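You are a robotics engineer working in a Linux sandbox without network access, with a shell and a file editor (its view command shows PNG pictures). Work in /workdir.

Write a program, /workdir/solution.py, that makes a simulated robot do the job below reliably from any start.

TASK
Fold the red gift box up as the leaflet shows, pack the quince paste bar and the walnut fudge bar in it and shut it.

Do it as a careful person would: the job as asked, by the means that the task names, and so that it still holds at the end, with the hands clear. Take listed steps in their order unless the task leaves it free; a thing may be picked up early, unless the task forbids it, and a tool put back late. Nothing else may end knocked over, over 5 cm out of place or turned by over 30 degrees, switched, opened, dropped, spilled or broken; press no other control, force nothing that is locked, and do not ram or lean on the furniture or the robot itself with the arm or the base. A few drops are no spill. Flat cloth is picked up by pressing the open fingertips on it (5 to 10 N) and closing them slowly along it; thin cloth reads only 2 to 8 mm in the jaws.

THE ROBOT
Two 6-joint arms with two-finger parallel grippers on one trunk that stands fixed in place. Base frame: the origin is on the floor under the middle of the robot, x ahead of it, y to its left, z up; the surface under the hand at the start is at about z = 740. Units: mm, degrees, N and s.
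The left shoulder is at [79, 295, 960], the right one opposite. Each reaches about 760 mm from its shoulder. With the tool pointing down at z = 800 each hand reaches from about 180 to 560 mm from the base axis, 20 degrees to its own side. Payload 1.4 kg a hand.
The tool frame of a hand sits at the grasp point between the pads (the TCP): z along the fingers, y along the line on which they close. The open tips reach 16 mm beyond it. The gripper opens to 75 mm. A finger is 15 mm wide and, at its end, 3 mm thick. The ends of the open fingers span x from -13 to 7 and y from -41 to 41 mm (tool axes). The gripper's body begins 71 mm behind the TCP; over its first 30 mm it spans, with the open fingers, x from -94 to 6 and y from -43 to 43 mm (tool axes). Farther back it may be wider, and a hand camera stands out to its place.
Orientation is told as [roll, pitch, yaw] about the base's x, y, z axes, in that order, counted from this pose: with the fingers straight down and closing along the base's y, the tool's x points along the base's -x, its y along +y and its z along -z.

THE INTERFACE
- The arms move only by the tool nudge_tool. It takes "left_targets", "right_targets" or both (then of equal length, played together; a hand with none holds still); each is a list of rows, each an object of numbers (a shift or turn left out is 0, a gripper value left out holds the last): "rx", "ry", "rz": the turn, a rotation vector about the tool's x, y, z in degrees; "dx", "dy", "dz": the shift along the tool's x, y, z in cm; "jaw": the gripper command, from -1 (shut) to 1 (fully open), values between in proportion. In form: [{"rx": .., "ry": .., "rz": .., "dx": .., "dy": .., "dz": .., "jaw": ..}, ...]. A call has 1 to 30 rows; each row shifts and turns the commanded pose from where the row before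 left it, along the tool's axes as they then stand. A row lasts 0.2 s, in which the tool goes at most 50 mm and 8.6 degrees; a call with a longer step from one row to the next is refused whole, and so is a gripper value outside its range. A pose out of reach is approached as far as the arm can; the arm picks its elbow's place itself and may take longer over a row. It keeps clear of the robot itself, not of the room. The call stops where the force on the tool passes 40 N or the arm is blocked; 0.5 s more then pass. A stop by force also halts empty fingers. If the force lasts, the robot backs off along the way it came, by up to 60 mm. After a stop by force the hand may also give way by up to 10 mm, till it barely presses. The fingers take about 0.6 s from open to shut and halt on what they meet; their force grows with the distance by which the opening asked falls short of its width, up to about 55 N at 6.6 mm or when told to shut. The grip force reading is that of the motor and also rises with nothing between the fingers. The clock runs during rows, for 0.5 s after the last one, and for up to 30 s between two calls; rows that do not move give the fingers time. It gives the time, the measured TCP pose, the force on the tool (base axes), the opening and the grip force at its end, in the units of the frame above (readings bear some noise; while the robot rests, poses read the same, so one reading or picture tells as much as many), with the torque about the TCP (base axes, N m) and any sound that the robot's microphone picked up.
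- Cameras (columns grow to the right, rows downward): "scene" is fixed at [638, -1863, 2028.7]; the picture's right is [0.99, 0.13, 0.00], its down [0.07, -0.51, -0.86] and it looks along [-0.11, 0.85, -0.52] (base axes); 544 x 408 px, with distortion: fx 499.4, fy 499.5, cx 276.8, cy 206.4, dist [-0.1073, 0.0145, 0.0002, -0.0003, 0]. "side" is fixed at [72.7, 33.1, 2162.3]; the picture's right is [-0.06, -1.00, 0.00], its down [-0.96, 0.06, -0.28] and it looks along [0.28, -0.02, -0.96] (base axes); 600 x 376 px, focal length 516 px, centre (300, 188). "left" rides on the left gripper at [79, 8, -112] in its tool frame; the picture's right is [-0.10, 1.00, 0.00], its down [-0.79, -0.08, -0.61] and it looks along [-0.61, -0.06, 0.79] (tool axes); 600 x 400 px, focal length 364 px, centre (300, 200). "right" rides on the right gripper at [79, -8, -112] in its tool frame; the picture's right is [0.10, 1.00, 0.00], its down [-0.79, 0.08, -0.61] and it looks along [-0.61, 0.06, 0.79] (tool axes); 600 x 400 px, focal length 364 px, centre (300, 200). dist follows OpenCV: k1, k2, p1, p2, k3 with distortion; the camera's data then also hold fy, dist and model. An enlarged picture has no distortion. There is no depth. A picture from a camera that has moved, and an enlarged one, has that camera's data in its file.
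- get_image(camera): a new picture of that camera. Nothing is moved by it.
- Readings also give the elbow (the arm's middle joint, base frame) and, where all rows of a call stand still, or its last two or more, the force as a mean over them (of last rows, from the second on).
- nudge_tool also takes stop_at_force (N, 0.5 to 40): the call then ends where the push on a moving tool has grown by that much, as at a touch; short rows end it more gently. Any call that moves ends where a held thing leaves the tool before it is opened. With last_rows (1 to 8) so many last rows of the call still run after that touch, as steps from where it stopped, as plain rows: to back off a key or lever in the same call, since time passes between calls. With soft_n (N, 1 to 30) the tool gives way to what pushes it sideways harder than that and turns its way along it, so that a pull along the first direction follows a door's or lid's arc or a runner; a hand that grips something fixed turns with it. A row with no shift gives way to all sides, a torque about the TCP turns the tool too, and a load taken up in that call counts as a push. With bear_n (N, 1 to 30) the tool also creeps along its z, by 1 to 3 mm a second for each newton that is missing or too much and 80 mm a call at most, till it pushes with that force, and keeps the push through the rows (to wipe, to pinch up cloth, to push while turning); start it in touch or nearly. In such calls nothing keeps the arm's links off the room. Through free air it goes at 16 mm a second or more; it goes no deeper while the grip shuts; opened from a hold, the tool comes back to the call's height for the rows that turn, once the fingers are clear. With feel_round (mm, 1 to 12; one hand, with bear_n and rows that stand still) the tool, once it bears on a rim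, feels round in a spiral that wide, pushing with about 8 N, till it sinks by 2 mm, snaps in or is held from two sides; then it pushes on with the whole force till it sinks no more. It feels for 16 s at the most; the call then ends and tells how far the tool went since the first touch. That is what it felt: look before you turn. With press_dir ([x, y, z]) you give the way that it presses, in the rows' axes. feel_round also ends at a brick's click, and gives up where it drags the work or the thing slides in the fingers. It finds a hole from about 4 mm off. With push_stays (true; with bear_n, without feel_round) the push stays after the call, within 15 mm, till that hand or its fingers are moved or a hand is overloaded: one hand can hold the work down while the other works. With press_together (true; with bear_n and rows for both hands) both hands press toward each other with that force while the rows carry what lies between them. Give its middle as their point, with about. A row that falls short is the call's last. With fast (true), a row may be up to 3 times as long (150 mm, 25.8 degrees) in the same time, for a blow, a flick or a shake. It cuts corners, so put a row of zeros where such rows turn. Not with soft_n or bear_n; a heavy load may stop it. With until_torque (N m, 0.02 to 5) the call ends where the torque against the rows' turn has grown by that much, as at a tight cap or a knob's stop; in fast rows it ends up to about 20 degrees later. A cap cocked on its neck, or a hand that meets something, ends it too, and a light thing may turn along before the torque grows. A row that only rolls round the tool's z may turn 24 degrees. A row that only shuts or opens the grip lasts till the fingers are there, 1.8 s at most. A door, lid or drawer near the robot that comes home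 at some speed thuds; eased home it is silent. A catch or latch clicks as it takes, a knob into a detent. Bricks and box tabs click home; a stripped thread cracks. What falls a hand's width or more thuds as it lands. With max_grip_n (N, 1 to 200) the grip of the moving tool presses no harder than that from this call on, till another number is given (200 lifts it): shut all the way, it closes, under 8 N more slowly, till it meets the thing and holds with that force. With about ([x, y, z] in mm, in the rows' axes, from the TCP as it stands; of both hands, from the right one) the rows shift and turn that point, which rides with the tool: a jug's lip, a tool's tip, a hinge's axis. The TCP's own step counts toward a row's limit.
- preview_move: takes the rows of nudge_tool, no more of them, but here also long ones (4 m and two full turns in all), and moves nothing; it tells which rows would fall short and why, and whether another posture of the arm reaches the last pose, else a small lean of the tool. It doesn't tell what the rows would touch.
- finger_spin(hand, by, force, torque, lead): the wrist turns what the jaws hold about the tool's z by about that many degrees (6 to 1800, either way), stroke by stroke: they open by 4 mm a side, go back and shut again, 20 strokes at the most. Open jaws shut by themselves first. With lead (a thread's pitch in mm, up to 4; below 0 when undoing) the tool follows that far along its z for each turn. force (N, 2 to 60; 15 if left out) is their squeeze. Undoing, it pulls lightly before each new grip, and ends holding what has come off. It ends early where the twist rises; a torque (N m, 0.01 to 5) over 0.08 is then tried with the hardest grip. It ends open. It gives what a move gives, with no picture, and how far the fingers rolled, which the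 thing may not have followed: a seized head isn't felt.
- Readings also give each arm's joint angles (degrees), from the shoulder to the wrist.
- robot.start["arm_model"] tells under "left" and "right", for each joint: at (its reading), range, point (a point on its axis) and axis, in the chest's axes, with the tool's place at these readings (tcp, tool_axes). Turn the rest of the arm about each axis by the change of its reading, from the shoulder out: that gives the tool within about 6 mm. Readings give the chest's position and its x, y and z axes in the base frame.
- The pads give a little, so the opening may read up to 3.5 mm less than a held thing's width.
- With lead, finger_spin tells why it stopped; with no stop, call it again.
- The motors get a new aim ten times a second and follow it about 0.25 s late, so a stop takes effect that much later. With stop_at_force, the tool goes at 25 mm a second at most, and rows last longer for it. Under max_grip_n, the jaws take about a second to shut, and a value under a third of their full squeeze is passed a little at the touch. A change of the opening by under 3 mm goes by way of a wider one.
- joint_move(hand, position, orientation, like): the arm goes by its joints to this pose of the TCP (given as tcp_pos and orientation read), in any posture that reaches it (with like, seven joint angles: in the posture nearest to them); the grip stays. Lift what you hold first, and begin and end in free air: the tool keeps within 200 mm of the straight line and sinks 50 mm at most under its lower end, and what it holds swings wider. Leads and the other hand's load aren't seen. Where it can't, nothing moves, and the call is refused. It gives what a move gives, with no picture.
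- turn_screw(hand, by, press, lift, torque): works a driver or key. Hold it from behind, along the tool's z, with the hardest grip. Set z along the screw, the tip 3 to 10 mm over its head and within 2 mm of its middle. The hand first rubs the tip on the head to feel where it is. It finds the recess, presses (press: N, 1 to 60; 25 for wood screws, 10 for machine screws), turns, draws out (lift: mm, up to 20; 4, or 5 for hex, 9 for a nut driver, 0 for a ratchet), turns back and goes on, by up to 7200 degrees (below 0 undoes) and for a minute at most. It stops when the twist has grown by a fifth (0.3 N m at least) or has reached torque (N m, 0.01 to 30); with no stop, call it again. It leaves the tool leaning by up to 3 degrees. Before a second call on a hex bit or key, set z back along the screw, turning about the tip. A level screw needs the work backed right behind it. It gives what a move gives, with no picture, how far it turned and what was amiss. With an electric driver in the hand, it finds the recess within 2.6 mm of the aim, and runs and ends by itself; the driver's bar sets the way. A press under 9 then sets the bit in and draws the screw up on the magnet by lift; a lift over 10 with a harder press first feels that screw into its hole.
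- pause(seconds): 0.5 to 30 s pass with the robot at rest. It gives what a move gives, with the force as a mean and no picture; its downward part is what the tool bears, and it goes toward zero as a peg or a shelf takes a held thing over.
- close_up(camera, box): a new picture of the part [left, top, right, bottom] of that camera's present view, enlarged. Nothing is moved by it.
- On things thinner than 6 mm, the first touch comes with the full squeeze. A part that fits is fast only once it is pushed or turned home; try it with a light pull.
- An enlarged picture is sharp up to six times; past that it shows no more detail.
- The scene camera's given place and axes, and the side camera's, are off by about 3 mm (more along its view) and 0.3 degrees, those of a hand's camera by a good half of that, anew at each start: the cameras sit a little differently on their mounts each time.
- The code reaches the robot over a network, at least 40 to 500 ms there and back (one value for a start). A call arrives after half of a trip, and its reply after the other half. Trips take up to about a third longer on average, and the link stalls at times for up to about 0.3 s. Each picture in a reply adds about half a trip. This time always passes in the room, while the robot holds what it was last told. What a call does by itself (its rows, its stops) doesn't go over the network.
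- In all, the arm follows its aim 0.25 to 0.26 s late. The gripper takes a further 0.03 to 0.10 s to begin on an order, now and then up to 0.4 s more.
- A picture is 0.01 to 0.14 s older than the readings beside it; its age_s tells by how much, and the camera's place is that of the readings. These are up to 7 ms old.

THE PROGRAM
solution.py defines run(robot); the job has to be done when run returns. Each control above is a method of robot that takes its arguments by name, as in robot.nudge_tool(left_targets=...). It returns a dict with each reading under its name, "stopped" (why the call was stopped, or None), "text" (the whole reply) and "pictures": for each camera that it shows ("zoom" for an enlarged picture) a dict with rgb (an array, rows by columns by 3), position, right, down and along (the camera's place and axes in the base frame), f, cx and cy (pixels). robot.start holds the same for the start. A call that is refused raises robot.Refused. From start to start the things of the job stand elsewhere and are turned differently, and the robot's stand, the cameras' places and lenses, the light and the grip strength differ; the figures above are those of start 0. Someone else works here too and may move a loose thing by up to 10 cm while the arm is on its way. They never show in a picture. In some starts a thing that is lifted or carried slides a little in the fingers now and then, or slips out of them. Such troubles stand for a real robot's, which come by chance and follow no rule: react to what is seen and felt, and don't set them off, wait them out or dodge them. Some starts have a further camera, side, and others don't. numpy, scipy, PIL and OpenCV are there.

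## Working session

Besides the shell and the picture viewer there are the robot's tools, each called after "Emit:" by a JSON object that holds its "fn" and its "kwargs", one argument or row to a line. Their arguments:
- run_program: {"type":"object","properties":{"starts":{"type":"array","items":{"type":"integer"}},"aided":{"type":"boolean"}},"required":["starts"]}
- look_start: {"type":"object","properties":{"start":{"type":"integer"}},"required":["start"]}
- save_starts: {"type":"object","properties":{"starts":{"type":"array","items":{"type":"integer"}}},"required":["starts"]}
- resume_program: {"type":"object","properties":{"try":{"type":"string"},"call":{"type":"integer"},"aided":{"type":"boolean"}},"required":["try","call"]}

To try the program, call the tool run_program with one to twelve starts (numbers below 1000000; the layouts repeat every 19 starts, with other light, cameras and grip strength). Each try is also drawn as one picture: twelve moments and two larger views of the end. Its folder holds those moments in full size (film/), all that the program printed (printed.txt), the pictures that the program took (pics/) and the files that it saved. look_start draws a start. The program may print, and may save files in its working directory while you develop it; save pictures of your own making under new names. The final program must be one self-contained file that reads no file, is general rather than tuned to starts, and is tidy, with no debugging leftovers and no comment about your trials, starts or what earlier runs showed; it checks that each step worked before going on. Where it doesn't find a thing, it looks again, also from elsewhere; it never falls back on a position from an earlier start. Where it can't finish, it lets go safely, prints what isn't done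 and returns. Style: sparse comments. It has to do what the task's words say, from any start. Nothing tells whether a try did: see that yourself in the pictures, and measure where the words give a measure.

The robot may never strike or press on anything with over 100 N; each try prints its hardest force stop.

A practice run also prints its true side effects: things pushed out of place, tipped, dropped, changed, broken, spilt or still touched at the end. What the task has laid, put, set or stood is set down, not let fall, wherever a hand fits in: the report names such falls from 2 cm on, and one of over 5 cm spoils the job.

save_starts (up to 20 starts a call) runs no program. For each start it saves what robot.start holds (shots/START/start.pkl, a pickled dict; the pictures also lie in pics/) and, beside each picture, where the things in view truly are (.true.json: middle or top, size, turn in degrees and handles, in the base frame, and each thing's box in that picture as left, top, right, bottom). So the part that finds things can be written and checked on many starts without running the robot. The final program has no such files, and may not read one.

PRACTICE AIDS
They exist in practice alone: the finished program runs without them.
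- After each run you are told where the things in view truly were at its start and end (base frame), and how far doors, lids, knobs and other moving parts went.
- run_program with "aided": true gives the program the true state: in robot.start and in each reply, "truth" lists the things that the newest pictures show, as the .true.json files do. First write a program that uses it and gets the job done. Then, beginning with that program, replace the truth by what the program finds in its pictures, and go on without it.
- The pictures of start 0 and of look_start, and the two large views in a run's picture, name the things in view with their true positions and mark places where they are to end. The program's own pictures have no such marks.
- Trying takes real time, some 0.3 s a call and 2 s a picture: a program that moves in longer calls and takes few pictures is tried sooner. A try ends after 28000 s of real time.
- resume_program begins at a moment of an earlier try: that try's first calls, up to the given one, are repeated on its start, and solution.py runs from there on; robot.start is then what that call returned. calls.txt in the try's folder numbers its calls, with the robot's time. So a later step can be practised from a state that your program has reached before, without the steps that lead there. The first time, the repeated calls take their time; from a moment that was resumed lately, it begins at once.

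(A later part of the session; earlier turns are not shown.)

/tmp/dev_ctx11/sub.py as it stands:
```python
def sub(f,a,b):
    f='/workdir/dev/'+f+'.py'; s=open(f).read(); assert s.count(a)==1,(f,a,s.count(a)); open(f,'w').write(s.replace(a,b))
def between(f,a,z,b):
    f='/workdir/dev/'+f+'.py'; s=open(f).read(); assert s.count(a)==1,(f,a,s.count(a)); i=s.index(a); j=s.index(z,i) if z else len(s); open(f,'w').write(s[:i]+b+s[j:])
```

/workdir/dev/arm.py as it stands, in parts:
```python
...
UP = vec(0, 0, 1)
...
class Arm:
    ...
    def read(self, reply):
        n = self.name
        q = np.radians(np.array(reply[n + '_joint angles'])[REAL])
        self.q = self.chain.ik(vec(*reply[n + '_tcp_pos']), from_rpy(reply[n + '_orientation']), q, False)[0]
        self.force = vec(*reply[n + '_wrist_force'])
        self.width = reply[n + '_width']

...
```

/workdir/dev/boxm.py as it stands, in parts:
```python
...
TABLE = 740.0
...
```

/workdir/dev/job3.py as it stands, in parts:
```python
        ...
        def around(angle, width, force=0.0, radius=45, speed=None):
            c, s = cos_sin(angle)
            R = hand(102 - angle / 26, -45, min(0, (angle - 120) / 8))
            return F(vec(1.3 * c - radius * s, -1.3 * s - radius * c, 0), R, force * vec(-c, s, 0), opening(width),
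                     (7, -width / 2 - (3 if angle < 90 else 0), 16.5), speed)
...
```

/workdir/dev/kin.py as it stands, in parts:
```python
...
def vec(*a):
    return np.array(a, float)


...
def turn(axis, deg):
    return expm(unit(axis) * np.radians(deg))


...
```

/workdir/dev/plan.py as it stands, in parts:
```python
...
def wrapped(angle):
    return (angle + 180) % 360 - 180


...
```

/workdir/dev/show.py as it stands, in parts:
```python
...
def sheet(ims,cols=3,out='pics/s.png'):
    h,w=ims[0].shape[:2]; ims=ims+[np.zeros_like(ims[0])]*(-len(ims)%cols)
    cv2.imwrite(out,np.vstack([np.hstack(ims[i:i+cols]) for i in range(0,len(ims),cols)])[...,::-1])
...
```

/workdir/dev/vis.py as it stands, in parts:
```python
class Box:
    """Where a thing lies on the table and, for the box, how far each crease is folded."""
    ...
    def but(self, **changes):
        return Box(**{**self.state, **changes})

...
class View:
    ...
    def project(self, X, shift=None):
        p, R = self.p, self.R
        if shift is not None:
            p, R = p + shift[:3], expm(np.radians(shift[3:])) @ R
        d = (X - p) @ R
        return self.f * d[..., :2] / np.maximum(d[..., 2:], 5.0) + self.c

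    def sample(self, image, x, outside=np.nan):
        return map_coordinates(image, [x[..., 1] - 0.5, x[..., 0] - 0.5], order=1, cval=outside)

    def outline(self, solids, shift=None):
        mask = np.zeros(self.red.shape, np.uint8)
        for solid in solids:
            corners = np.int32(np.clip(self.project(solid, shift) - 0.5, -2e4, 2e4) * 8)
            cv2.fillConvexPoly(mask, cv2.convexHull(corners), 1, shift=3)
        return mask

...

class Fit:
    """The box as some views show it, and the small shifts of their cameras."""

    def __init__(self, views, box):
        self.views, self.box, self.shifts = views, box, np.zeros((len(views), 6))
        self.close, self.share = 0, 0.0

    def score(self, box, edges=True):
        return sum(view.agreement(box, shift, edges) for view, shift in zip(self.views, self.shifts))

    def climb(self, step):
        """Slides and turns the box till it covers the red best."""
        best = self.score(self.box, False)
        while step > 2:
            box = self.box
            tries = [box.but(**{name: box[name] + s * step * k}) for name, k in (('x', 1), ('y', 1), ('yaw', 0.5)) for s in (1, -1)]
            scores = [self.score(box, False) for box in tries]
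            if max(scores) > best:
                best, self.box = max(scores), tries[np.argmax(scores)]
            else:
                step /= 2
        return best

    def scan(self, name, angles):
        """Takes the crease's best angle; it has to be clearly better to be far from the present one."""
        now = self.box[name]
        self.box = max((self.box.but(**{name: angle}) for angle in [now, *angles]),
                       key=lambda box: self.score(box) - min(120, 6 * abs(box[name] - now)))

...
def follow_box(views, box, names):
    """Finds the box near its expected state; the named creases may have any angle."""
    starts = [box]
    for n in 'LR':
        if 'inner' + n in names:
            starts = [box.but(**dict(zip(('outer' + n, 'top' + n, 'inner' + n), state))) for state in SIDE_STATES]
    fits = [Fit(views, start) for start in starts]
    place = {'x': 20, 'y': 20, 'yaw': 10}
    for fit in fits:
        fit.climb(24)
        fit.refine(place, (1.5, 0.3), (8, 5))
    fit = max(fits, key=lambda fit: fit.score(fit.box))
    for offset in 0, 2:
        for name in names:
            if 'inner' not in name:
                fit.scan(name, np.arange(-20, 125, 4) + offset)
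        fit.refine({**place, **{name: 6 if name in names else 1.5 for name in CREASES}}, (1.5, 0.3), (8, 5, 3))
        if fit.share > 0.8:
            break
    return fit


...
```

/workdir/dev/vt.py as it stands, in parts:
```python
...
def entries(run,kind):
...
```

```bash
cd /workdir && cat dev/vt.py dev/lib.py dev/dry.py dev/show.py; ls runs | tail -30; ls shots/0 shots/0/pics; cat shots/0/pics/*scene.true.json | head -60
```

```text
"""vision test on recorded views: vt.py RUN.. """
exec(open('dev/show.py').read().split("if __name__")[0])
def entries(run,kind):
    f=glob.glob(f'runs/{run}*/seen.pkl')[0]; st=pickle.load(open(f.replace('seen','log'),'rb'))[0][2]
    if 'arm_model' not in st: st=pickle.load(open('shots/%s/start.pkl'%f.split('start')[1].split('/')[0],'rb'))
    arms={h:Arm(h,st) for h in ('left','right')}
    for e in pickle.load(open(f,'rb')):
        if e['kind']!=kind: continue
        for h,a in arms.items(): a.cal=e['cal'][h]; a.width,a.q=e['hands'][h][2:]
        V=[mkview(d) for d in e['views']]
        for v,d in zip(V,e['views']): v.cover(arms['left'].solids()+arms['right'].solids()); v.arm=arms[v.name]; v.q=d['q']; v.side=d['side']
        yield e,V
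def report(run,e,fit,t):
    b,T=fit.box,truebox(e)
    print(run,e['n'],'%.1fs'%t,'sh %.2f/%d'%(fit.share,fit.close),'d %.0f %.0f %.1f'%(b['x']-T['x'],b['y']-T['y'],wrapped(b['yaw']-T['yaw'])),
      ' '.join(f"{n}={b[n]:.0f}"+(f"({b[n]-T[n]:+.0f})" if n in e['fresh'] else '')+('!!' if n in e['fresh'] and abs(b[n]-T[n])>5 else '') for n in e['names']))
if __name__=='__main__':
  for run in sys.argv[1:]:
    for e,V in entries(run,'box'):
        t=time.time(); fit=follow_box(V,Box(**e['box']),[n for n in e['names'] if 'top' not in n]); report(run[-2:],e,fit,time.time()-t)
import sys,pickle,json,glob,time
sys.path.insert(0,'/workdir/dev'); import sheet
for _f in ('kin','boxm','vis','arm','plan','geo'): exec(compile(open(f'/workdir/dev/{_f}.py').read(),_f,'exec'))
np.set_printoptions(precision=1,suppress=True,linewidth=170)
def shot(s):
    st=pickle.load(open(f'/workdir/shots/{s}/start.pkl','rb'))
    return st,{t['name']:t for f in glob.glob(f'/workdir/shots/{s}/pics/*.true.json') for t in json.load(open(f))['things']}
def overlay(view,box,shift=None):
    im=view.rgb.copy()
    for n,(R,t) in box.panels.items():
        x=view.project(np.array([(u,v,CARD/2) for u,v in PANELS[n][3]])@R.T+t,shift)
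        cv2.polylines(im,[np.int32(np.clip(x-.5,-2e4,2e4)*8)],True,(0,255,0),1,cv2.LINE_AA,3)
    return im
"""dry run of solution.py against a kinematic stand-in: prints reach warnings and clearances"""
import pickle,sys,numpy as np,builtins,os
ns={}; exec(open('solution.py').read(),ns); exec(open('dev/geo.py').read(),ns)
st=pickle.load(open(f'shots/{sys.argv[1]}/start.pkl','rb'))
import json,glob
st['truth']=[t for f in glob.glob(f'shots/{sys.argv[1]}/pics/*.true.json') for t in json.load(open(f))['things']]
def where():
    import traceback
    return '/'.join(f'{f.name}:{f.lineno}' if i==0 else f.name for i,f in enumerate([f for f in traceback.extract_stack() if f.filename=='<string>' and f.name not in('g','play','<lambda>','achieve','move')][::-1][:2]))
class Fake:
    class Refused(Exception): pass
    def __init__(s):
        s.start=st; s.r={k:v for k,v in st.items() if k not in('pictures','truth')}; s.r['text']='heard: click, click'; s.t=0
        s.ch={h:ns['Chain'](st['arm_model'][h],np.array(st['chest position'])) for h in ('left','right')}
        s.pose={h:(np.array(st[h+'_tcp_pos']),ns['from_rpy'](st[h+'_orientation'])) for h in s.ch}; s.q={h:s.ch[h].q0 for h in s.ch}
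        s.arms={h:ns['Arm'](h,st) for h in s.ch}
        if ns['STATE']:
            import base64,zlib
            d=pickle.loads(zlib.decompress(base64.b64decode(ns['STATE'])))
            for h in s.ch: s.q[h]=d[h]['aim']; s.put(h,*d[h]['sent']); s.arms[h].cal=d[h]['cal']
    def put(s,h,p,R):
        s.pose[h]=p,R; s.q[h]=s.ch[h].ik(p,R,s.q[h])[0]; q=np.degrees(s.q[h])
        s.r.update({h+'_tcp_pos':list(p),h+'_orientation':list(ns['to_rpy'](R)),h+'_joint angles':list(np.insert(q,2,0))})
    def joint_move(s,hand,position,orientation,**k):
        s.put(hand,np.array(position),ns['from_rpy'](orientation)); return dict(s.r)
    def nudge_tool(s,left_targets=None,right_targets=None,**k):
        m=1e9; worst={}; s.bar={25:1,200:0}.get(k.get('max_grip_n'),getattr(s,'bar',0))
        for i in range(len(left_targets or right_targets)):
            for h,rows in (('left',left_targets),('right',right_targets)):
                if rows:
                    r=rows[i];p,R=s.pose[h]; s.r[h+'_width']=max(rows[i]['jaw']*37.5+37.5,51 if s.bar else 2.7); s.put(h,p+R@np.array([r.get(k,0) for k in('dx','dy','dz')])*10,R@ns['expm'](np.radians([r.get(k,0) for k in('rx','ry','rz')])))
            for h,rows in (('left',left_targets),('right',right_targets)):
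                if rows and 'JOB' in ns:
                    p,R=s.arms[h].true(s.q[h]); P,Lb=ns['cloud'](ns['Step'](p,R,tip=(0,0,0)),rows[i]['jaw'])
                    B=s.arms[h].balls(s.q[h])[-7:]; P=np.vstack([P[::2]]+[b[:3]+b[3]*ns['SPH'][::2] for b in B]); Lb=np.r_[Lb[::2],['arm']*(7*60)]
                    keep=(Lb!='tip')&(P[:,2]<1000); P,Lb=P[keep],Lb[keep]
                    if len(P) and not np.any(ns['JOB'].arms[h=='right'].push):
                      for name,(Rp,t) in ns['JOB'].box.panels.items():
                        near=abs((P-t)@Rp[:,2])<8
                        if near.any():
                            d=ns['panel_dist'](P[near],name,Rp,t)[0]; j=d.argmin()
                            if d[j]<4 and i>1: worst.setdefault((h[0],name,str(Lb[near][j])),i)
            a,b=[s.arms[h].balls(s.q[h]) for h in s.ch]; a[15:,3]+=12; b[15:,3]+=12; a[:15,3]-=4; b[:15,3]-=4
            m=min(m,(np.linalg.norm(a[:,None,:3]-b[None,:,:3],axis=2)-a[:,None,3]-b[None,:,3]).min()); s.t+=.2
        s.t+=.7
        if worst and os.environ.get('HIT'): builtins.print('call',ns['JOB'].robot.n,where(),'touch',' '.join('/'.join(k)+'@%d'%i for k,i in worst.items()))
        if m<14: builtins.print('ARMS CLOSE',where(),round(m),np.round(s.pose['left'][0]),np.round(s.pose['right'][0]))
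        return dict(s.r)
    def get_image(s,camera,**k): s.t+=.3; return dict(stopped=None,pictures={camera:st['pictures'][camera]})
    def close_up(s,camera,**k): s.t+=.3; return dict(stopped=None,pictures={'zoom':st['pictures'][camera]})
    def pause(s,seconds): s.t+=seconds; return dict(s.r)
ns['print']=lambda *a: builtins.print(*a) if (len(sys.argv)>2 or str(a[0]).startswith(('REACH','==','Starting'))) else None
ns['Arm'].pose=lambda s:s.true(s.aim)
ns["DRY"]=True; f=Fake(); os.chdir('/tmp'); ns['run'](f); print('sim time',f.t)
"""show.py RUN kind [indices]: contact sheet of recorded views with the true model drawn in"""
import sys,glob,pickle,numpy as np,cv2
exec(open('dev/lib.py').read())
def load(run):
    return pickle.load(open(glob.glob(f'runs/{run}*/seen.pkl')[0],'rb'))
def mkview(d):
    v=View(dict(rgb=d['rgb'],f=d['f'],cx=d['c'][0],cy=d['c'][1],position=d['p'],right=d['R'][:,0],down=d['R'][:,1],along=d['R'][:,2])); v.name=d['arm']; return v
def truebox(e):
    c,y,_=e['T']['box']; return Box(c[0],c[1],y,**{k:v for k,v in e['T'].items() if k in PANELS})
def wire(im,v,box,shift=None,col=(0,255,255),k=1):
    for name,(R,t) in box.panels.items():
        P=np.array([(u,w,CARD/2) for u,w in PANELS[name][3]])@R.T+t
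        cv2.polylines(im,[np.int32((v.project(P,shift)*k-.5)*8)],True,col,1,cv2.LINE_AA,3)
def sheet(ims,cols=3,out='pics/s.png'):
    h,w=ims[0].shape[:2]; ims=ims+[np.zeros_like(ims[0])]*(-len(ims)%cols)
    cv2.imwrite(out,np.vstack([np.hstack(ims[i:i+cols]) for i in range(0,len(ims),cols)])[...,::-1])
if __name__=='__main__':
    S=[e for e in load(sys.argv[1]) if e['kind'] in sys.argv[2].split(',')]
    if len(sys.argv)>3: S=[S[int(i)] for i in sys.argv[3].split(',')]
    ims=[]
    for i,e in enumerate(S):
        for d in e['views']:
            v=mkview(d); im=v.rgb.copy()
            if e['kind']=='covered':
                p,R=e['hands'][v.name][:2]
                for x in v.project(p+np.array(e['names'])@R.T): cv2.circle(im,tuple(np.int32(x)),1,(0,255,0),-1)
            elif len(sys.argv)<5: wire(im,v,truebox(e))
            cv2.putText(im,f"{i} n{e['n']} {v.name}",(5,15),0,.5,(0,255,0),1); ims.append(im)
    sheet(ims,min(3,len(ims)))
066_start17
067_start17
068_start17
069_start17
070_start17
071_start17
072_start17
073_start17
074_start17
075_start0
075_start14
076_start0
077_start0
078_start0
079_start0
080_start14
080_start21
080_start25
080_start26
080_start27
080_start37
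081_start25
082_start25
082_start26
083_start14
083_start21
083_start25
083_start26
083_start27
083_start37
shots/0:
pics
start.pkl

shots/0/pics:
000_left.json
000_left.png
000_left.true.json
000_right.json
000_right.png
000_right.true.json
000_scene.json
000_scene.png
000_scene.true.json
000_side.json
000_side.png
000_side.true.json
{"time_s": 0.0, "things": [{"name": "red gift box", "centre": [435.0, 115.0, 741.0], "size": [176.0, 108.0, 3.0], "yaw": 162.0, "tilt": 0, "foot_top_z": [740.0, 743.0], "box": [291, 216, 309, 232]}, {"name": "quince paste bar", "centre": [457.0, 444.0, 749.0], "size": [90.0, 52.0, 19.0], "yaw": -89.0, "tilt": 0, "foot_top_z": [740.0, 759.0], "box": [293, 182, 304, 194]}, {"name": "red gift box inside", "top": [434.0, 111.0, 743.0], "size": [132.0, 81.0], "yaw": 162.0}, {"name": "walnut fudge bar", "centre": [436.0, -278.0, 749.0], "size": [90.0, 52.0, 19.0], "yaw": -136.0, "tilt": 0, "foot_top_z": [740.0, 759.0], "box": [265, 264, 290, 281]}, {"name": "red gift box right front ear", "centre": [358.0, 230.0, 741.0], "handles": [[339.0, 232.0, 741.0]], "moves": "turns", "axis": [0.31, 0.95, 0.0], "pivot": [381.0, 224.0, 741.0], "now": -0.0, "shut_open": [90.0, 0.0]}, {"name": "red gift box right wall top", "centre": [286.0, 163.0, 741.0], "moves": "turns", "axis": [0.31, 0.95, 0.0], "pivot": [289.0, 162.0, 741.0], "now": 0.0, "shut_open": [90.0, 0.0]}, {"name": "red gift box right outer wall", "centre": [320.0, 152.0, 741.0], "moves": "turns", "axis": [0.31, 0.95, 0.0], "pivot": [351.0, 142.0, 741.0], "now": -0.0, "shut_open": [90.0, 0.0]}, {"name": "red gift box right inner wall", "centre": [252.0, 174.0, 741.0], "handles": [[229.0, 182.0, 741.0]], "moves": "turns", "axis": [0.31, 0.95, 0.0], "pivot": [283.0, 164.0, 741.0], "now": 0.0, "shut_open":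 [90.0, 0.0], "box": [242, 207, 257, 219]}, {"name": "red gift box front wall", "centre": [462.0, 197.0, 741.0], "moves": "turns", "axis": [0.95, -0.31, 0.0], "pivot": [452.0, 167.0, 741.0], "now": 0.0, "shut_open": [90.0, 0.0], "box": [279, 206, 314, 220]}, {"name": "red gift box right back ear", "centre": [305.0, 68.0, 741.0], "handles": [[289.0, 77.0, 741.0]], "moves": "turns", "axis": [0.31, 0.95, 0.0], "pivot": [328.0, 58.0, 741.0], "now": 0.0, "shut_open": [90.0, 0.0]}, {"name": "red gift box back wall", "centre": [408.0, 33.0, 741.0], "moves": "turns", "axis": [-0.95, 0.31, 0.0], "pivot": [419.0, 64.0, 741.0], "now": -0.0, "shut_open": [90.0, 0.0], "box": [288, 230, 299, 240]}, {"name": "red gift box right lid wing", "centre": [286.0, -17.0, 741.0], "handles": [[260.0, -19.0, 741.0]], "moves": "turns", "axis": [0.31, 0.95, 0.0], "pivot": [310.0, -23.0, 741.0], "now": 0.0, "shut_open": [90.0, 0.0], "box": [243, 231, 257, 241]}, {"name": "red gift box left front ear", "centre": [565.0, 163.0, 741.0], "handles": [[581.0, 153.0, 741.0]], "moves": "turns", "axis": [-0.31, -0.95, 0.0], "pivot": [543.0, 172.0, 741.0], "now": -0.0, "shut_open": [90.0, 0.0], "box": [309, 214, 322, 223]}, {"name": "red gift box left outer wall", "centre": [550.0, 78.0, 741.0], "moves": "turns", "axis": [-0.31, -0.95, 0.0], "pivot": [519.0, 88.0, 741.0], "now": -0.0, "shut_open": [90.0, 0.0], "box": [301, 221, 322, 236]}, {"name": "red gift box lid", "centre": [382.0, -48.0, 741.0], "moves": "turns", "axis": [-0.95, 0.31, 0.0], "pivot": [399.0, 2.0, 741.0], "now": -0.0, "shut_open": [90.0, 0.0], "box": [276, 236, 292, 252]}, {"name": "red gift box left back ear", "centre": [512.0, 1.0, 741.0], "handles": [[531.0, -1.0, 741.0]], "moves": "turns", "axis": [-0.31, -0.95, 0.0], "pivot": [489.0,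 6.0, 741.0], "now": 0.0, "shut_open": [90.0, 0.0], "box": [295, 232, 309, 241]}]}
```

```bash
cd /workdir && cat > dev/t47.py <<'E'
exec(open('dev/vt.py').read().split("if __name__")[0])
ims=[]
for run in sorted(glob.glob('runs/08*')):
    run=run[5:]
    try:
        for e,V in entries(run,'bar'):
            im=V[0].rgb.copy(); cv2.putText(im,f"{run} {e['n']} {e['names']}",(5,15),0,.5,(0,255,0),1); ims.append(cv2.resize(im,(450,300)))
    except Exception as x: print(run,x)
print(len(ims)); sheet(ims[:20],4)
E
python3 dev/t47.py
```

```text
Traceback (most recent call last):
  File "/workdir/dev/t47.py", line 1, in <module>
    exec(open('dev/vt.py').read().split("if __name__")[0])
    ~~~~^^^^^^^^^^^^^^^^^^^^^^^^^^^^^^^^^^^^^^^^^^^^^^^^^^
  File "<string>", line 2
    exec(open('dev/show.py').read().split("
                                          ^
SyntaxError: unterminated string literal (detected at line 2)
```

View /workdir/pics/s.png

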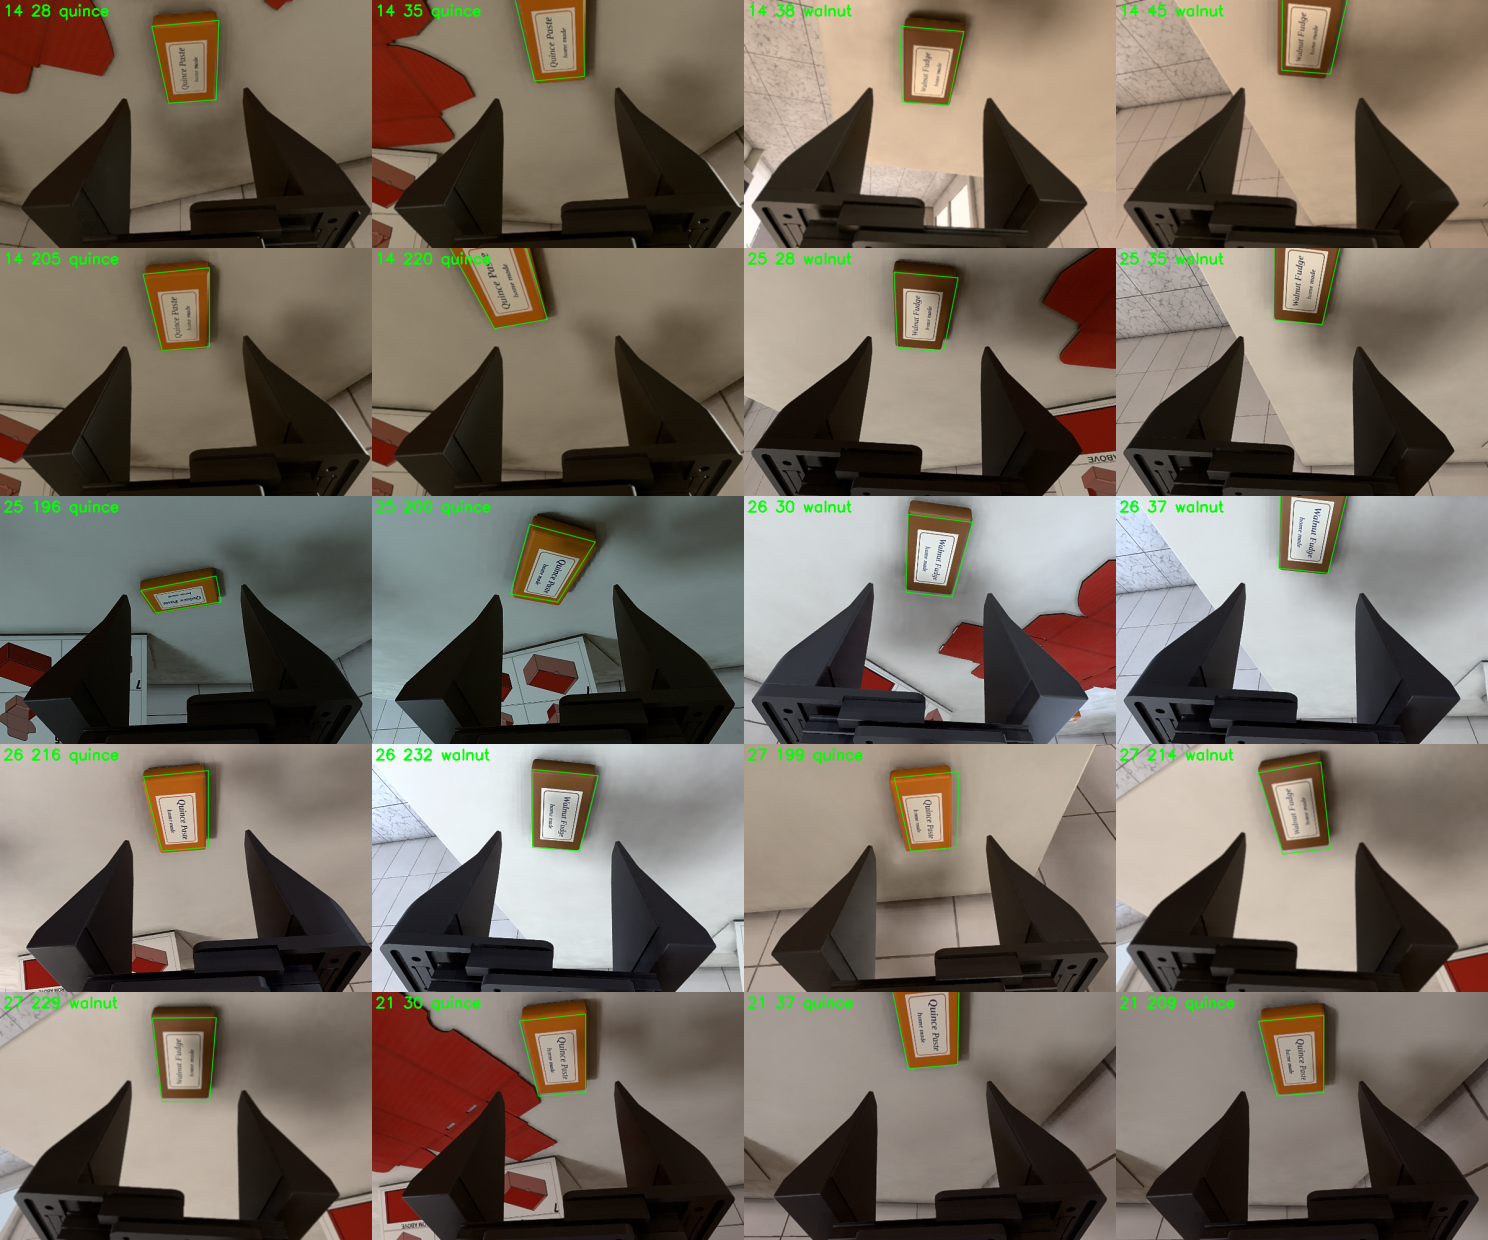

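```bash
cd /workdir && python3 - <<'E'
s=open('dev/vt.py').read()
head,tail=s.split("if __name__=='__main__':")
open('dev/vlib.py','w').write(head)
open('dev/vt.py','w').write("exec(open('dev/vlib.py').read())\nif __name__=='__main__':"+tail)
E
cat >> dev/vis.py <<'E'


BAR = np.array(list(product((-45, 45), (-26, 26), (0, 19))), float)


def wrappers(view):
    """Where the picture is orange or brown, and its colours relative to those of the table."""
    tint = view.smooth / (np.median(view.smooth[(view.hidden == 0) & (view.red < 0.42)], axis=0) + 1)
    r, g, b = np.moveaxis(tint, 2, 0)
    return (r - b > 0.36 * (r + 0.1)) & (g - b > 0.165 * (r + 0.1)) & (g > 0.38 * r) & (view.hidden == 0), tint


def fit_bar(view, bar, wrapper):
    """Slides and turns a bar till it covers the wrapper near it best. Returns it and how well they overlap."""
    def silhouette(bar):
        return view.outline([BAR @ bar.R.T + bar.t]) > view.hidden

    def overlap(bar):
        mask = silhouette(bar)
        return (mask & region).sum() / ((mask | region).sum() + 1)
    for margin in 1.3, 1.12:
        part = wrapper & (view.outline([BAR * (margin, margin, 1) @ bar.R.T + bar.t]) > 0)
        part = cv2.morphologyEx(np.uint8(part), cv2.MORPH_OPEN, np.ones((2, 2)))
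        if not part.any():
            return bar, 0.0
        region = cv2.fillConvexPoly(part, cv2.convexHull(cv2.findNonZero(part)), 1) > view.hidden
        bar, score = climb(overlap, bar, 4, 0.4, 1.0)
    return bar, score


def search_bars(view, around, span):
    """The bars within `span` of a point, by a template of the wrapper round its label: (bar, brightness, score)."""
    wrapper, tint = wrappers(view)
    cells = np.arange(-span - 60, span + 61, 3.0)
    x, y = np.meshgrid(cells, cells)
    grid = np.dstack([around[0] + x, around[1] + y, np.full_like(x, TABLE + 19)])
    seen = np.float32(view.sample(cv2.blur(np.float32(2 * wrapper - 1.0 + view.hidden), (3, 3)), view.project(grid), 0))
    scores, yaws = [], range(0, 180, 12)
    for yaw in yaws:
        u, v = np.abs(np.moveaxis(np.dstack(np.meshgrid(*[np.arange(-75, 76, 3.0)] * 2)) @ turn(UP, yaw)[:2, :2], 2, 0))
        label, top, near, far = ((u < a) & (v < b) for a, b in ((25, 14), (44, 25), (52, 33), (64, 45)))
        parts = (top & ((u > 32) | (v > 20)), 0.5), (label, -0.2), (far & ~near, -0.3)
        scores.append(cv2.filter2D(seen, -1, np.float32(sum(part * weight / part.sum() for part, weight in parts)), borderType=cv2.BORDER_CONSTANT))
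    score, found = np.max(scores, 0), []
    for _ in range(3):
        _, top, _, (i, j) = cv2.minMaxLoc(score)
        if top < 0.4:
            break
        bar, overlap = fit_bar(view, Box(*grid[j, i, :2], yaws[np.argmax(scores, 0)[j, i]]), wrapper)
        if overlap > 0.75:
            face = wrapper & (view.outline([BAR[1::2] @ bar.R.T + bar.t]) > 0)
            found.append((bar, np.median(tint[face], axis=0), top, overlap))
        cv2.circle(score, (i, j), 22, 0, -1)
    return found
E
python3 - <<'E'
import sys; sys.path.insert(0,'/workdir/dev')
from sub import *
between('dev/vis.py','    def climb(self, step):','    def scan(','''    def climb(self, step):
        """Slides and turns the box till it covers the red best."""
        self.box = climb(lambda box: self.score(box, False), self.box, step, 2, 0.5)[0]

''')
sub('dev/vis.py','class Fit:','''def climb(score, thing, step, finest, turning):
    """Slides and turns a thing, in ever finer steps, to where it scores best."""
    best = score(thing)
    while step > finest:
        tries = [thing.but(**{name: thing[name] + s * step * k}) for name, k in (('x', 1), ('y', 1), ('yaw', turning)) for s in (1, -1)]
        scores = [score(other) for other in tries]
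        if max(scores) > best:
            best, thing = max(scores), tries[np.argmax(scores)]
        else:
            step /= 2
    return thing, best


class Fit:''')
E
cat dev/sub.py; grep -n "def scan" -B8 -A3 dev/vis.py
cat > dev/t47.py <<'E'
exec(open('dev/vlib.py').read())
kind=sys.argv[1]
for run in sys.argv[2:] or [r[5:] for r in sorted(glob.glob('runs/08[03]*'))]:
    try: E=list(entries(run,kind))
    except Exception as x: print(run,x); continue
    for e,V in E:
      for v in V:
        t=time.time()
        if kind=='bar': F=search_bars(v,Box(**e['bars'][e['names']][2]).t,130)
        else: F=search_bars(v,vec(450,0,0),650)
        out=[]
        for bar,tint,top,ov in F:
            n=min((n for n in e['T'] if 'bar' in n),key=lambda n:np.linalg.norm(bar.t[:2]-e['T'][n][0][:2])); c,y=e['T'][n]
            d=bar.t[:2]-c[:2]
            out.append('%s d %.0f %.0f %.1f top %.2f ov %.2f tint %.2f %.2f %.2f%s'%(n[:6],*d,wrapped(2*(bar['yaw']-y))/2,top,ov,*tint,' !!' if np.linalg.norm(d)>20 else ''))
        if out or kind=='bar': print(run[-2:],e['n'],'%.2fs'%(time.time()-t),' | '.join(out))
E
python3 dev/t47.py bar
```

```text
def sub(f,a,b):
    f='/workdir/dev/'+f+'.py'; s=open(f).read(); assert s.count(a)==1,(f,a,s.count(a)); open(f,'w').write(s.replace(a,b))
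def between(f,a,z,b):
    f='/workdir/dev/'+f+'.py'; s=open(f).read(); assert s.count(a)==1,(f,a,s.count(a)); i=s.index(a); j=s.index(z,i) if z else len(s); open(f,'w').write(s[:i]+b+s[j:])
148-            tries = [box.but(**{name: box[name] + s * step * k}) for name, k in (('x', 1), ('y', 1), ('yaw', 0.5)) for s in (1, -1)]
149-            scores = [self.score(box, False) for box in tries]
150-            if max(scores) > best:
151-                best, self.box = max(scores), tries[np.argmax(scores)]
152-            else:
153-                step /= 2
154-        return best
155-
156:    def scan(self, name, angles):
157-        """Takes the crease's best angle; it has to be clearly better to be far from the present one."""
158-        now = self.box[name]
159-        self.box = max((self.box.but(**{name: angle}) for angle in [now, *angles]),Traceback (most recent call last):
  File "<stdin>", line 3, in <module>
  File "/workdir/dev/sub.py", line 4, in between
    f='/workdir/dev/'+f+'.py'; s=open(f).read(); assert s.count(a)==1,(f,a,s.count(a)); i=s.index(a); j=s.index(z,i) if z else len(s); open(f,'w').write(s[:i]+b+s[j:])
                                 ~~~~^^^
FileNotFoundError: [Errno 2] No such file or directory: '/workdir/dev/dev/vis.py.py'
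Traceback (most recent call last):
  File "/workdir/dev/t47.py", line 9, in <module>
    if kind=='bar': F=search_bars(v,Box(**e['bars'][e['names']][2]).t,130)
                      ~~~~~~~~~~~^^^^^^^^^^^^^^^^^^^^^^^^^^^^^^^^^^^^^^^^^
  File "vis", line 286, in search_bars
  File "vis", line 264, in fit_bar
NameError: name 'climb' is not defined
```

```bash
cd /workdir && python3 - <<'E'
import sys; sys.path.insert(0,'/workdir/dev')
from sub import *
between('vis','    def climb(self, step):','    def scan(','')
sub('vis','''        fit.climb(24)
''','''        fit.box = climb(lambda box: fit.score(box, False), fit.box, 24, 2, 0.5)[0]
''')
sub('vis','class Fit:','''def climb(score, thing, step, finest, turning):
    """Slides and turns a thing, in ever finer steps, to where it scores best."""
    best = score(thing)
    while step > finest:
        tries = [thing.but(**{name: thing[name] + s * step * k}) for name, k in (('x', 1), ('y', 1), ('yaw', turning)) for s in (1, -1)]
        scores = [score(other) for other in tries]
        if max(scores) > best:
            best, thing = max(scores), tries[np.argmax(scores)]
        else:
            step /= 2
    return thing, best


class Fit:''')
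E
python3 dev/t47.py bar
```

```text
14 30 0.11s quince d 0 2 -1.0 top 0.93 ov 0.98 tint 1.01 0.57 0.06
14 44 0.13s quince d 2 3 -0.5 top 0.87 ov 0.98 tint 0.95 0.53 0.05
14 46 0.09s quince d 4 1 -1.0 top 0.92 ov 0.98 tint 0.99 0.55 0.05
14 52 0.09s quince d 3 4 -1.0 top 0.77 ov 0.96 tint 1.09 0.62 0.07
14 55 0.11s walnut d 2 -0 0.0 top 0.82 ov 0.94 tint 0.53 0.37 0.22
14 62 0.09s walnut d 3 -5 -0.5 top 0.68 ov 0.98 tint 0.62 0.41 0.20
21 30 0.11s quince d -1 4 -1.5 top 0.93 ov 0.91 tint 1.15 0.65 0.12
21 36 0.09s quince d 0 2 0.0 top 0.74 ov 0.97 tint 1.02 0.56 0.08
25 30 0.14s walnut d 0 -0 -0.5 top 0.86 ov 0.95 tint 0.54 0.35 0.16
25 36 0.12s walnut d -1 2 0.0 top 0.68 ov 0.98 tint 0.63 0.42 0.21
26 30 0.14s walnut d -1 -1 0.0 top 0.82 ov 0.94 tint 0.57 0.37 0.21
26 37 0.10s walnut d 1 1 2.0 top 0.61 ov 0.94 tint 0.60 0.41 0.26
14 28 0.10s quince d 2 2 -1.5 top 0.93 ov 0.98 tint 1.00 0.56 0.05
14 35 0.09s quince d 4 4 -0.5 top 0.80 ov 0.94 tint 1.06 0.60 0.07
14 38 0.10s walnut d 2 2 -1.0 top 0.84 ov 0.95 tint 0.54 0.38 0.23
14 45 0.09s walnut d 6 -4 0.0 top 0.70 ov 0.98 tint 0.61 0.40 0.19
14 205 0.09s quince d 3 2 -2.0 top 0.93 ov 0.95 tint 1.03 0.58 0.06
14 220 0.09s quince d 0 2 1.5 top 0.65 ov 0.93 tint 1.04 0.58 0.06
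14 222 0.10s quince d 0 5 0.0 top 0.91 ov 0.97 tint 1.02 0.57 0.06
14 238 0.11s walnut d 4 -4 0.0 top 0.87 ov 0.97 tint 0.53 0.34 0.14
21 30 0.09s quince d 0 4 -1.0 top 0.93 ov 0.91 tint 1.15 0.65 0.12
21 37 0.08s quince d 0 2 1.0 top 0.71 ov 0.98 tint 1.02 0.57 0.10
21 209 0.09s quince d -0 2 0.0 top 0.92 ov 0.97 tint 1.02 0.56 0.08
21 230 0.05s 
21 232 0.15s quince d -6 -15 0.5 top 0.76 ov 0.82 tint 0.73 0.43 0.24
21 234 0.15s 
21 236 0.26s 
21 248 0.05s 
21 263 0.04s 
21 278 0.04s 
21 293 0.04s 
25 28 0.10s walnut d 0 -0 -1.0 top 0.87 ov 0.95 tint 0.54 0.35 0.16
25 35 0.10s walnut d 0 2 1.0 top 0.68 ov 0.99 tint 0.63 0.42 0.21
25 196 0.08s quince d 6 0 0.0 top 0.82 ov 0.94 tint 0.99 0.55 0.07
25 200 0.10s quince d 5 1 0.0 top 0.90 ov 0.95 tint 0.97 0.56 0.08
25 202 0.10s quince d 2 2 -1.0 top 0.91 ov 0.92 tint 0.99 0.56 0.11
25 223 0.06s 
25 225 0.25s quince d 1 4 -1.5 top 0.93 ov 0.87 tint 0.67 0.34 0.02 | quince d 6 -58 0.0 top 0.49 ov 0.89 tint 0.62 0.31 0.08 !!
25 242 0.12s quince d -1 -2 -1.0 top 0.55 ov 0.97 tint 0.85 0.49 0.21
25 244 0.17s quince d -1 -1 -1.5 top 0.88 ov 0.90 tint 0.62 0.33 0.04 | quince d 28 -56 -7.0 top 0.50 ov 0.88 tint 0.47 0.25 0.06 !!
25 259 0.05s 
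25 261 0.05s 
26 30 0.10s walnut d -0 -1 -1.0 top 0.84 ov 0.94 tint 0.57 0.37 0.21
26 37 0.09s walnut d 2 0 0.0 top 0.62 ov 0.94 tint 0.60 0.41 0.26
26 216 0.10s quince d 4 -3 -0.5 top 0.91 ov 0.98 tint 0.98 0.55 0.14
26 232 0.10s walnut d 2 -1 0.5 top 0.83 ov 0.93 tint 0.57 0.37 0.21
27 199 0.12s quince d 6 4 0.0 top 0.90 ov 0.96 tint 1.05 0.60 0.20
27 214 0.11s walnut d -1 2 0.0 top 0.73 ov 0.96 tint 0.55 0.37 0.22
27 229 0.12s walnut d -1 2 0.0 top 0.84 ov 0.95 tint 0.55 0.36 0.21
```

```bash
cd /workdir && time python3 dev/t47.py survey 083_start14 083_start21 083_start25 083_start26 083_start27 080_start37; python3 dev/t47.py box 083_start27 083_start26 083_start25
```

```text
14 10 0.39s quince d -10 -3 -2.0 top 0.41 ov 0.94 tint 0.81 0.45 0.04
14 25 0.32s quince d 29 65 -2.0 top 0.52 ov 0.87 tint 1.06 0.62 0.20 !!
21 6 0.38s quince d 20 -20 -10.0 top 0.45 ov 0.94 tint 0.90 0.49 0.12 !!
21 10 0.29s quince d 18 -15 -9.0 top 0.74 ov 0.94 tint 0.93 0.52 0.14 !!
21 12 0.29s quince d 34 -22 -9.0 top 0.69 ov 0.98 tint 1.06 0.61 0.13 !!
21 19 0.31s quince d 2 -4 2.5 top 0.54 ov 0.86 tint 0.87 0.52 0.24
21 23 0.30s quince d -4 -7 6.0 top 0.52 ov 0.82 tint 0.97 0.58 0.28
21 27 0.30s quince d -3 4 -4.0 top 0.78 ov 0.92 tint 0.96 0.54 0.12
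26 27 0.31s quince d 4 4 -1.0 top 0.41 ov 0.87 tint 0.95 0.55 0.25
37 4 0.31s quince d 6 -39 -1.0 top 0.83 ov 0.88 tint 0.89 0.52 0.13 !!
27 212 0.43s quince d 8 -18 -1.0 top 0.95 ov 0.85 tint 0.74 0.42 0.11 | quince d 2 61 -4.0 top 0.50 ov 0.90 tint 0.64 0.32 0.03 !!
27 212 0.40s quince d 4 23 -4.0 top 0.88 ov 0.80 tint 0.70 0.36 0.06 !!
27 227 0.41s quince d 4 -18 0.0 top 0.95 ov 0.85 tint 0.73 0.40 0.10 | quince d 0 62 -5.5 top 0.50 ov 0.89 tint 0.61 0.30 0.03 !!
27 227 0.32s quince d 6 21 -3.0 top 0.84 ov 0.81 tint 0.69 0.36 0.06 !!
27 243 0.31s quince d 2 -32 -1.0 top 0.83 ov 0.92 tint 0.45 0.27 0.10 !!
27 243 0.36s walnut d 12 25 1.0 top 0.75 ov 0.93 tint 0.46 0.26 0.07 !!
27 258 0.36s quince d 5 -33 -1.0 top 0.82 ov 0.91 tint 0.46 0.27 0.11 !!
27 258 0.32s quince d 3 30 -1.0 top 0.77 ov 0.93 tint 0.44 0.25 0.07 !!
27 273 0.40s quince d 4 -34 -1.5 top 0.82 ov 0.92 tint 0.45 0.27 0.10 !!
27 273 0.42s quince d 4 30 -0.5 top 0.72 ov 0.93 tint 0.42 0.24 0.07 !!
27 284 0.33s quince d 4 -31 -1.0 top 0.85 ov 0.91 tint 0.46 0.27 0.10 !!
27 284 0.38s quince d 2 30 -1.5 top 0.75 ov 0.94 tint 0.44 0.26 0.08 !!
26 45 0.39s quince d 6 10 3.0 top 0.51 ov 0.85 tint 1.05 0.66 0.44
26 52 0.39s quince d 6 6 2.0 top 0.50 ov 0.84 tint 1.05 0.65 0.37
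26 97 0.37s quince d 0 7 1.0 top 0.55 ov 0.86 tint 1.01 0.63 0.37
26 104 0.45s quince d 1 9 4.5 top 0.55 ov 0.88 tint 1.08 0.67 0.36
26 214 0.52s quince d 6 17 2.0 top 0.54 ov 0.86 tint 1.05 0.64 0.35
26 230 0.48s quince d 9 -18 0.0 top 0.93 ov 0.80 tint 0.57 0.30 0.10 !!
26 246 0.42s quince d 6 -4 0.0 top 0.79 ov 0.92 tint 0.42 0.22 0.11
26 246 0.47s walnut d 14 13 3.5 top 0.77 ov 0.90 tint 0.46 0.26 0.10
26 261 0.47s quince d 8 -6 -1.0 top 0.80 ov 0.90 tint 0.39 0.21 0.11
26 261 0.47s walnut d 13 14 3.0 top 0.79 ov 0.90 tint 0.45 0.25 0.09
26 276 0.43s quince d 8 -4 1.0 top 0.82 ov 0.90 tint 0.38 0.19 0.07
26 276 0.44s walnut d 13 22 2.0 top 0.81 ov 0.89 tint 0.43 0.23 0.09 !!
26 287 0.46s quince d 8 -3 -0.5 top 0.83 ov 0.90 tint 0.37 0.18 0.06
26 287 0.44s walnut d 12 18 1.0 top 0.80 ov 0.88 tint 0.42 0.23 0.09 !!
25 43 0.41s quince d 4 2 36.0 top 0.46 ov 0.75 tint 1.09 0.66 0.23
25 73 0.40s quince d 8 12 -4.5 top 0.46 ov 0.92 tint 1.02 0.62 0.24
25 89 0.42s quince d 6 11 2.5 top 0.48 ov 0.79 tint 1.04 0.68 0.37
25 221 0.56s quince d -1 -6 -2.0 top 0.94 ov 0.91 tint 0.57 0.31 0.04 | quince d 1 -61 -7.0 top 0.43 ov 0.87 tint 0.52 0.27 0.07 !!
25 240 0.70s quince d 2 -6 0.5 top 0.66 ov 0.96 tint 0.63 0.34 0.09 | quince d 26 -54 -10.0 top 0.43 ov 0.87 tint 0.54 0.28 0.07 !!
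25 257 0.45s walnut d -1 -5 0.0 top 0.40 ov 0.96 tint 0.99 0.67 0.34
25 271 0.49s walnut d 3 -12 -5.0 top 0.54 ov 0.85 tint 0.60 0.42 0.26
25 271 0.47s walnut d 4 1 0.0 top 0.87 ov 0.90 tint 0.77 0.52 0.26
real	0m18.475s
user	0m18.033s
sys	0m0.644s
```

```bash
cd /workdir && cat > dev/t48.py <<'E'
exec(open('dev/vlib.py').read())
ims=[]
for run,ns in (('083_start27',(212,243)),('083_start26',(230,246)),('083_start25',(221,))):
    for e,V in entries(run,'box'):
        if e['n'] in ns:
            print(run,e['n'],e['T']['box'],{k:v for k,v in e['T'].items() if 'bar' in k})
            for v in V:
                im=v.rgb.copy(); w,_=wrappers(v); im2=im.copy(); im2[w]=(0,255,0)
                ims+=[cv2.resize(x[20:260,150:450],(450,360)) for x in (im,im2)]
sheet(ims,4)
E
python3 dev/t48.py
```

```text
083_start27 212 ([434.0, 3.0, 741.0], -88.0, 0) {'quince paste bar': ([437.0, -4.0, 752.0], -86.0), 'walnut fudge bar': ([284.0, -345.0, 749.0], 162.0)}
083_start27 243 ([437.0, 2.0, 741.0], -90.0, 0) {'quince paste bar': ([440.0, -5.0, 752.0], -89.0), 'walnut fudge bar': ([430.0, -2.0, 771.0], -90.0)}
083_start26 230 ([426.0, 2.0, 741.0], -96.0, 0) {'quince paste bar': ([450.0, -20.0, 752.0], -96.0), 'walnut fudge bar': ([506.0, -418.0, 749.0], -16.0)}
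083_start26 246 ([426.0, 2.0, 741.0], -96.0, 0) {'quince paste bar': ([450.0, -20.0, 752.0], -96.0), 'walnut fudge bar': ([441.0, 11.0, 771.0], 84.0)}
083_start25 221 ([385.0, -168.0, 741.0], -46.0, 0) {'quince paste bar': ([414.0, 16.0, 749.0], -84.0), 'walnut fudge bar': ([490.0, -422.0, 749.0], 164.0)}
```

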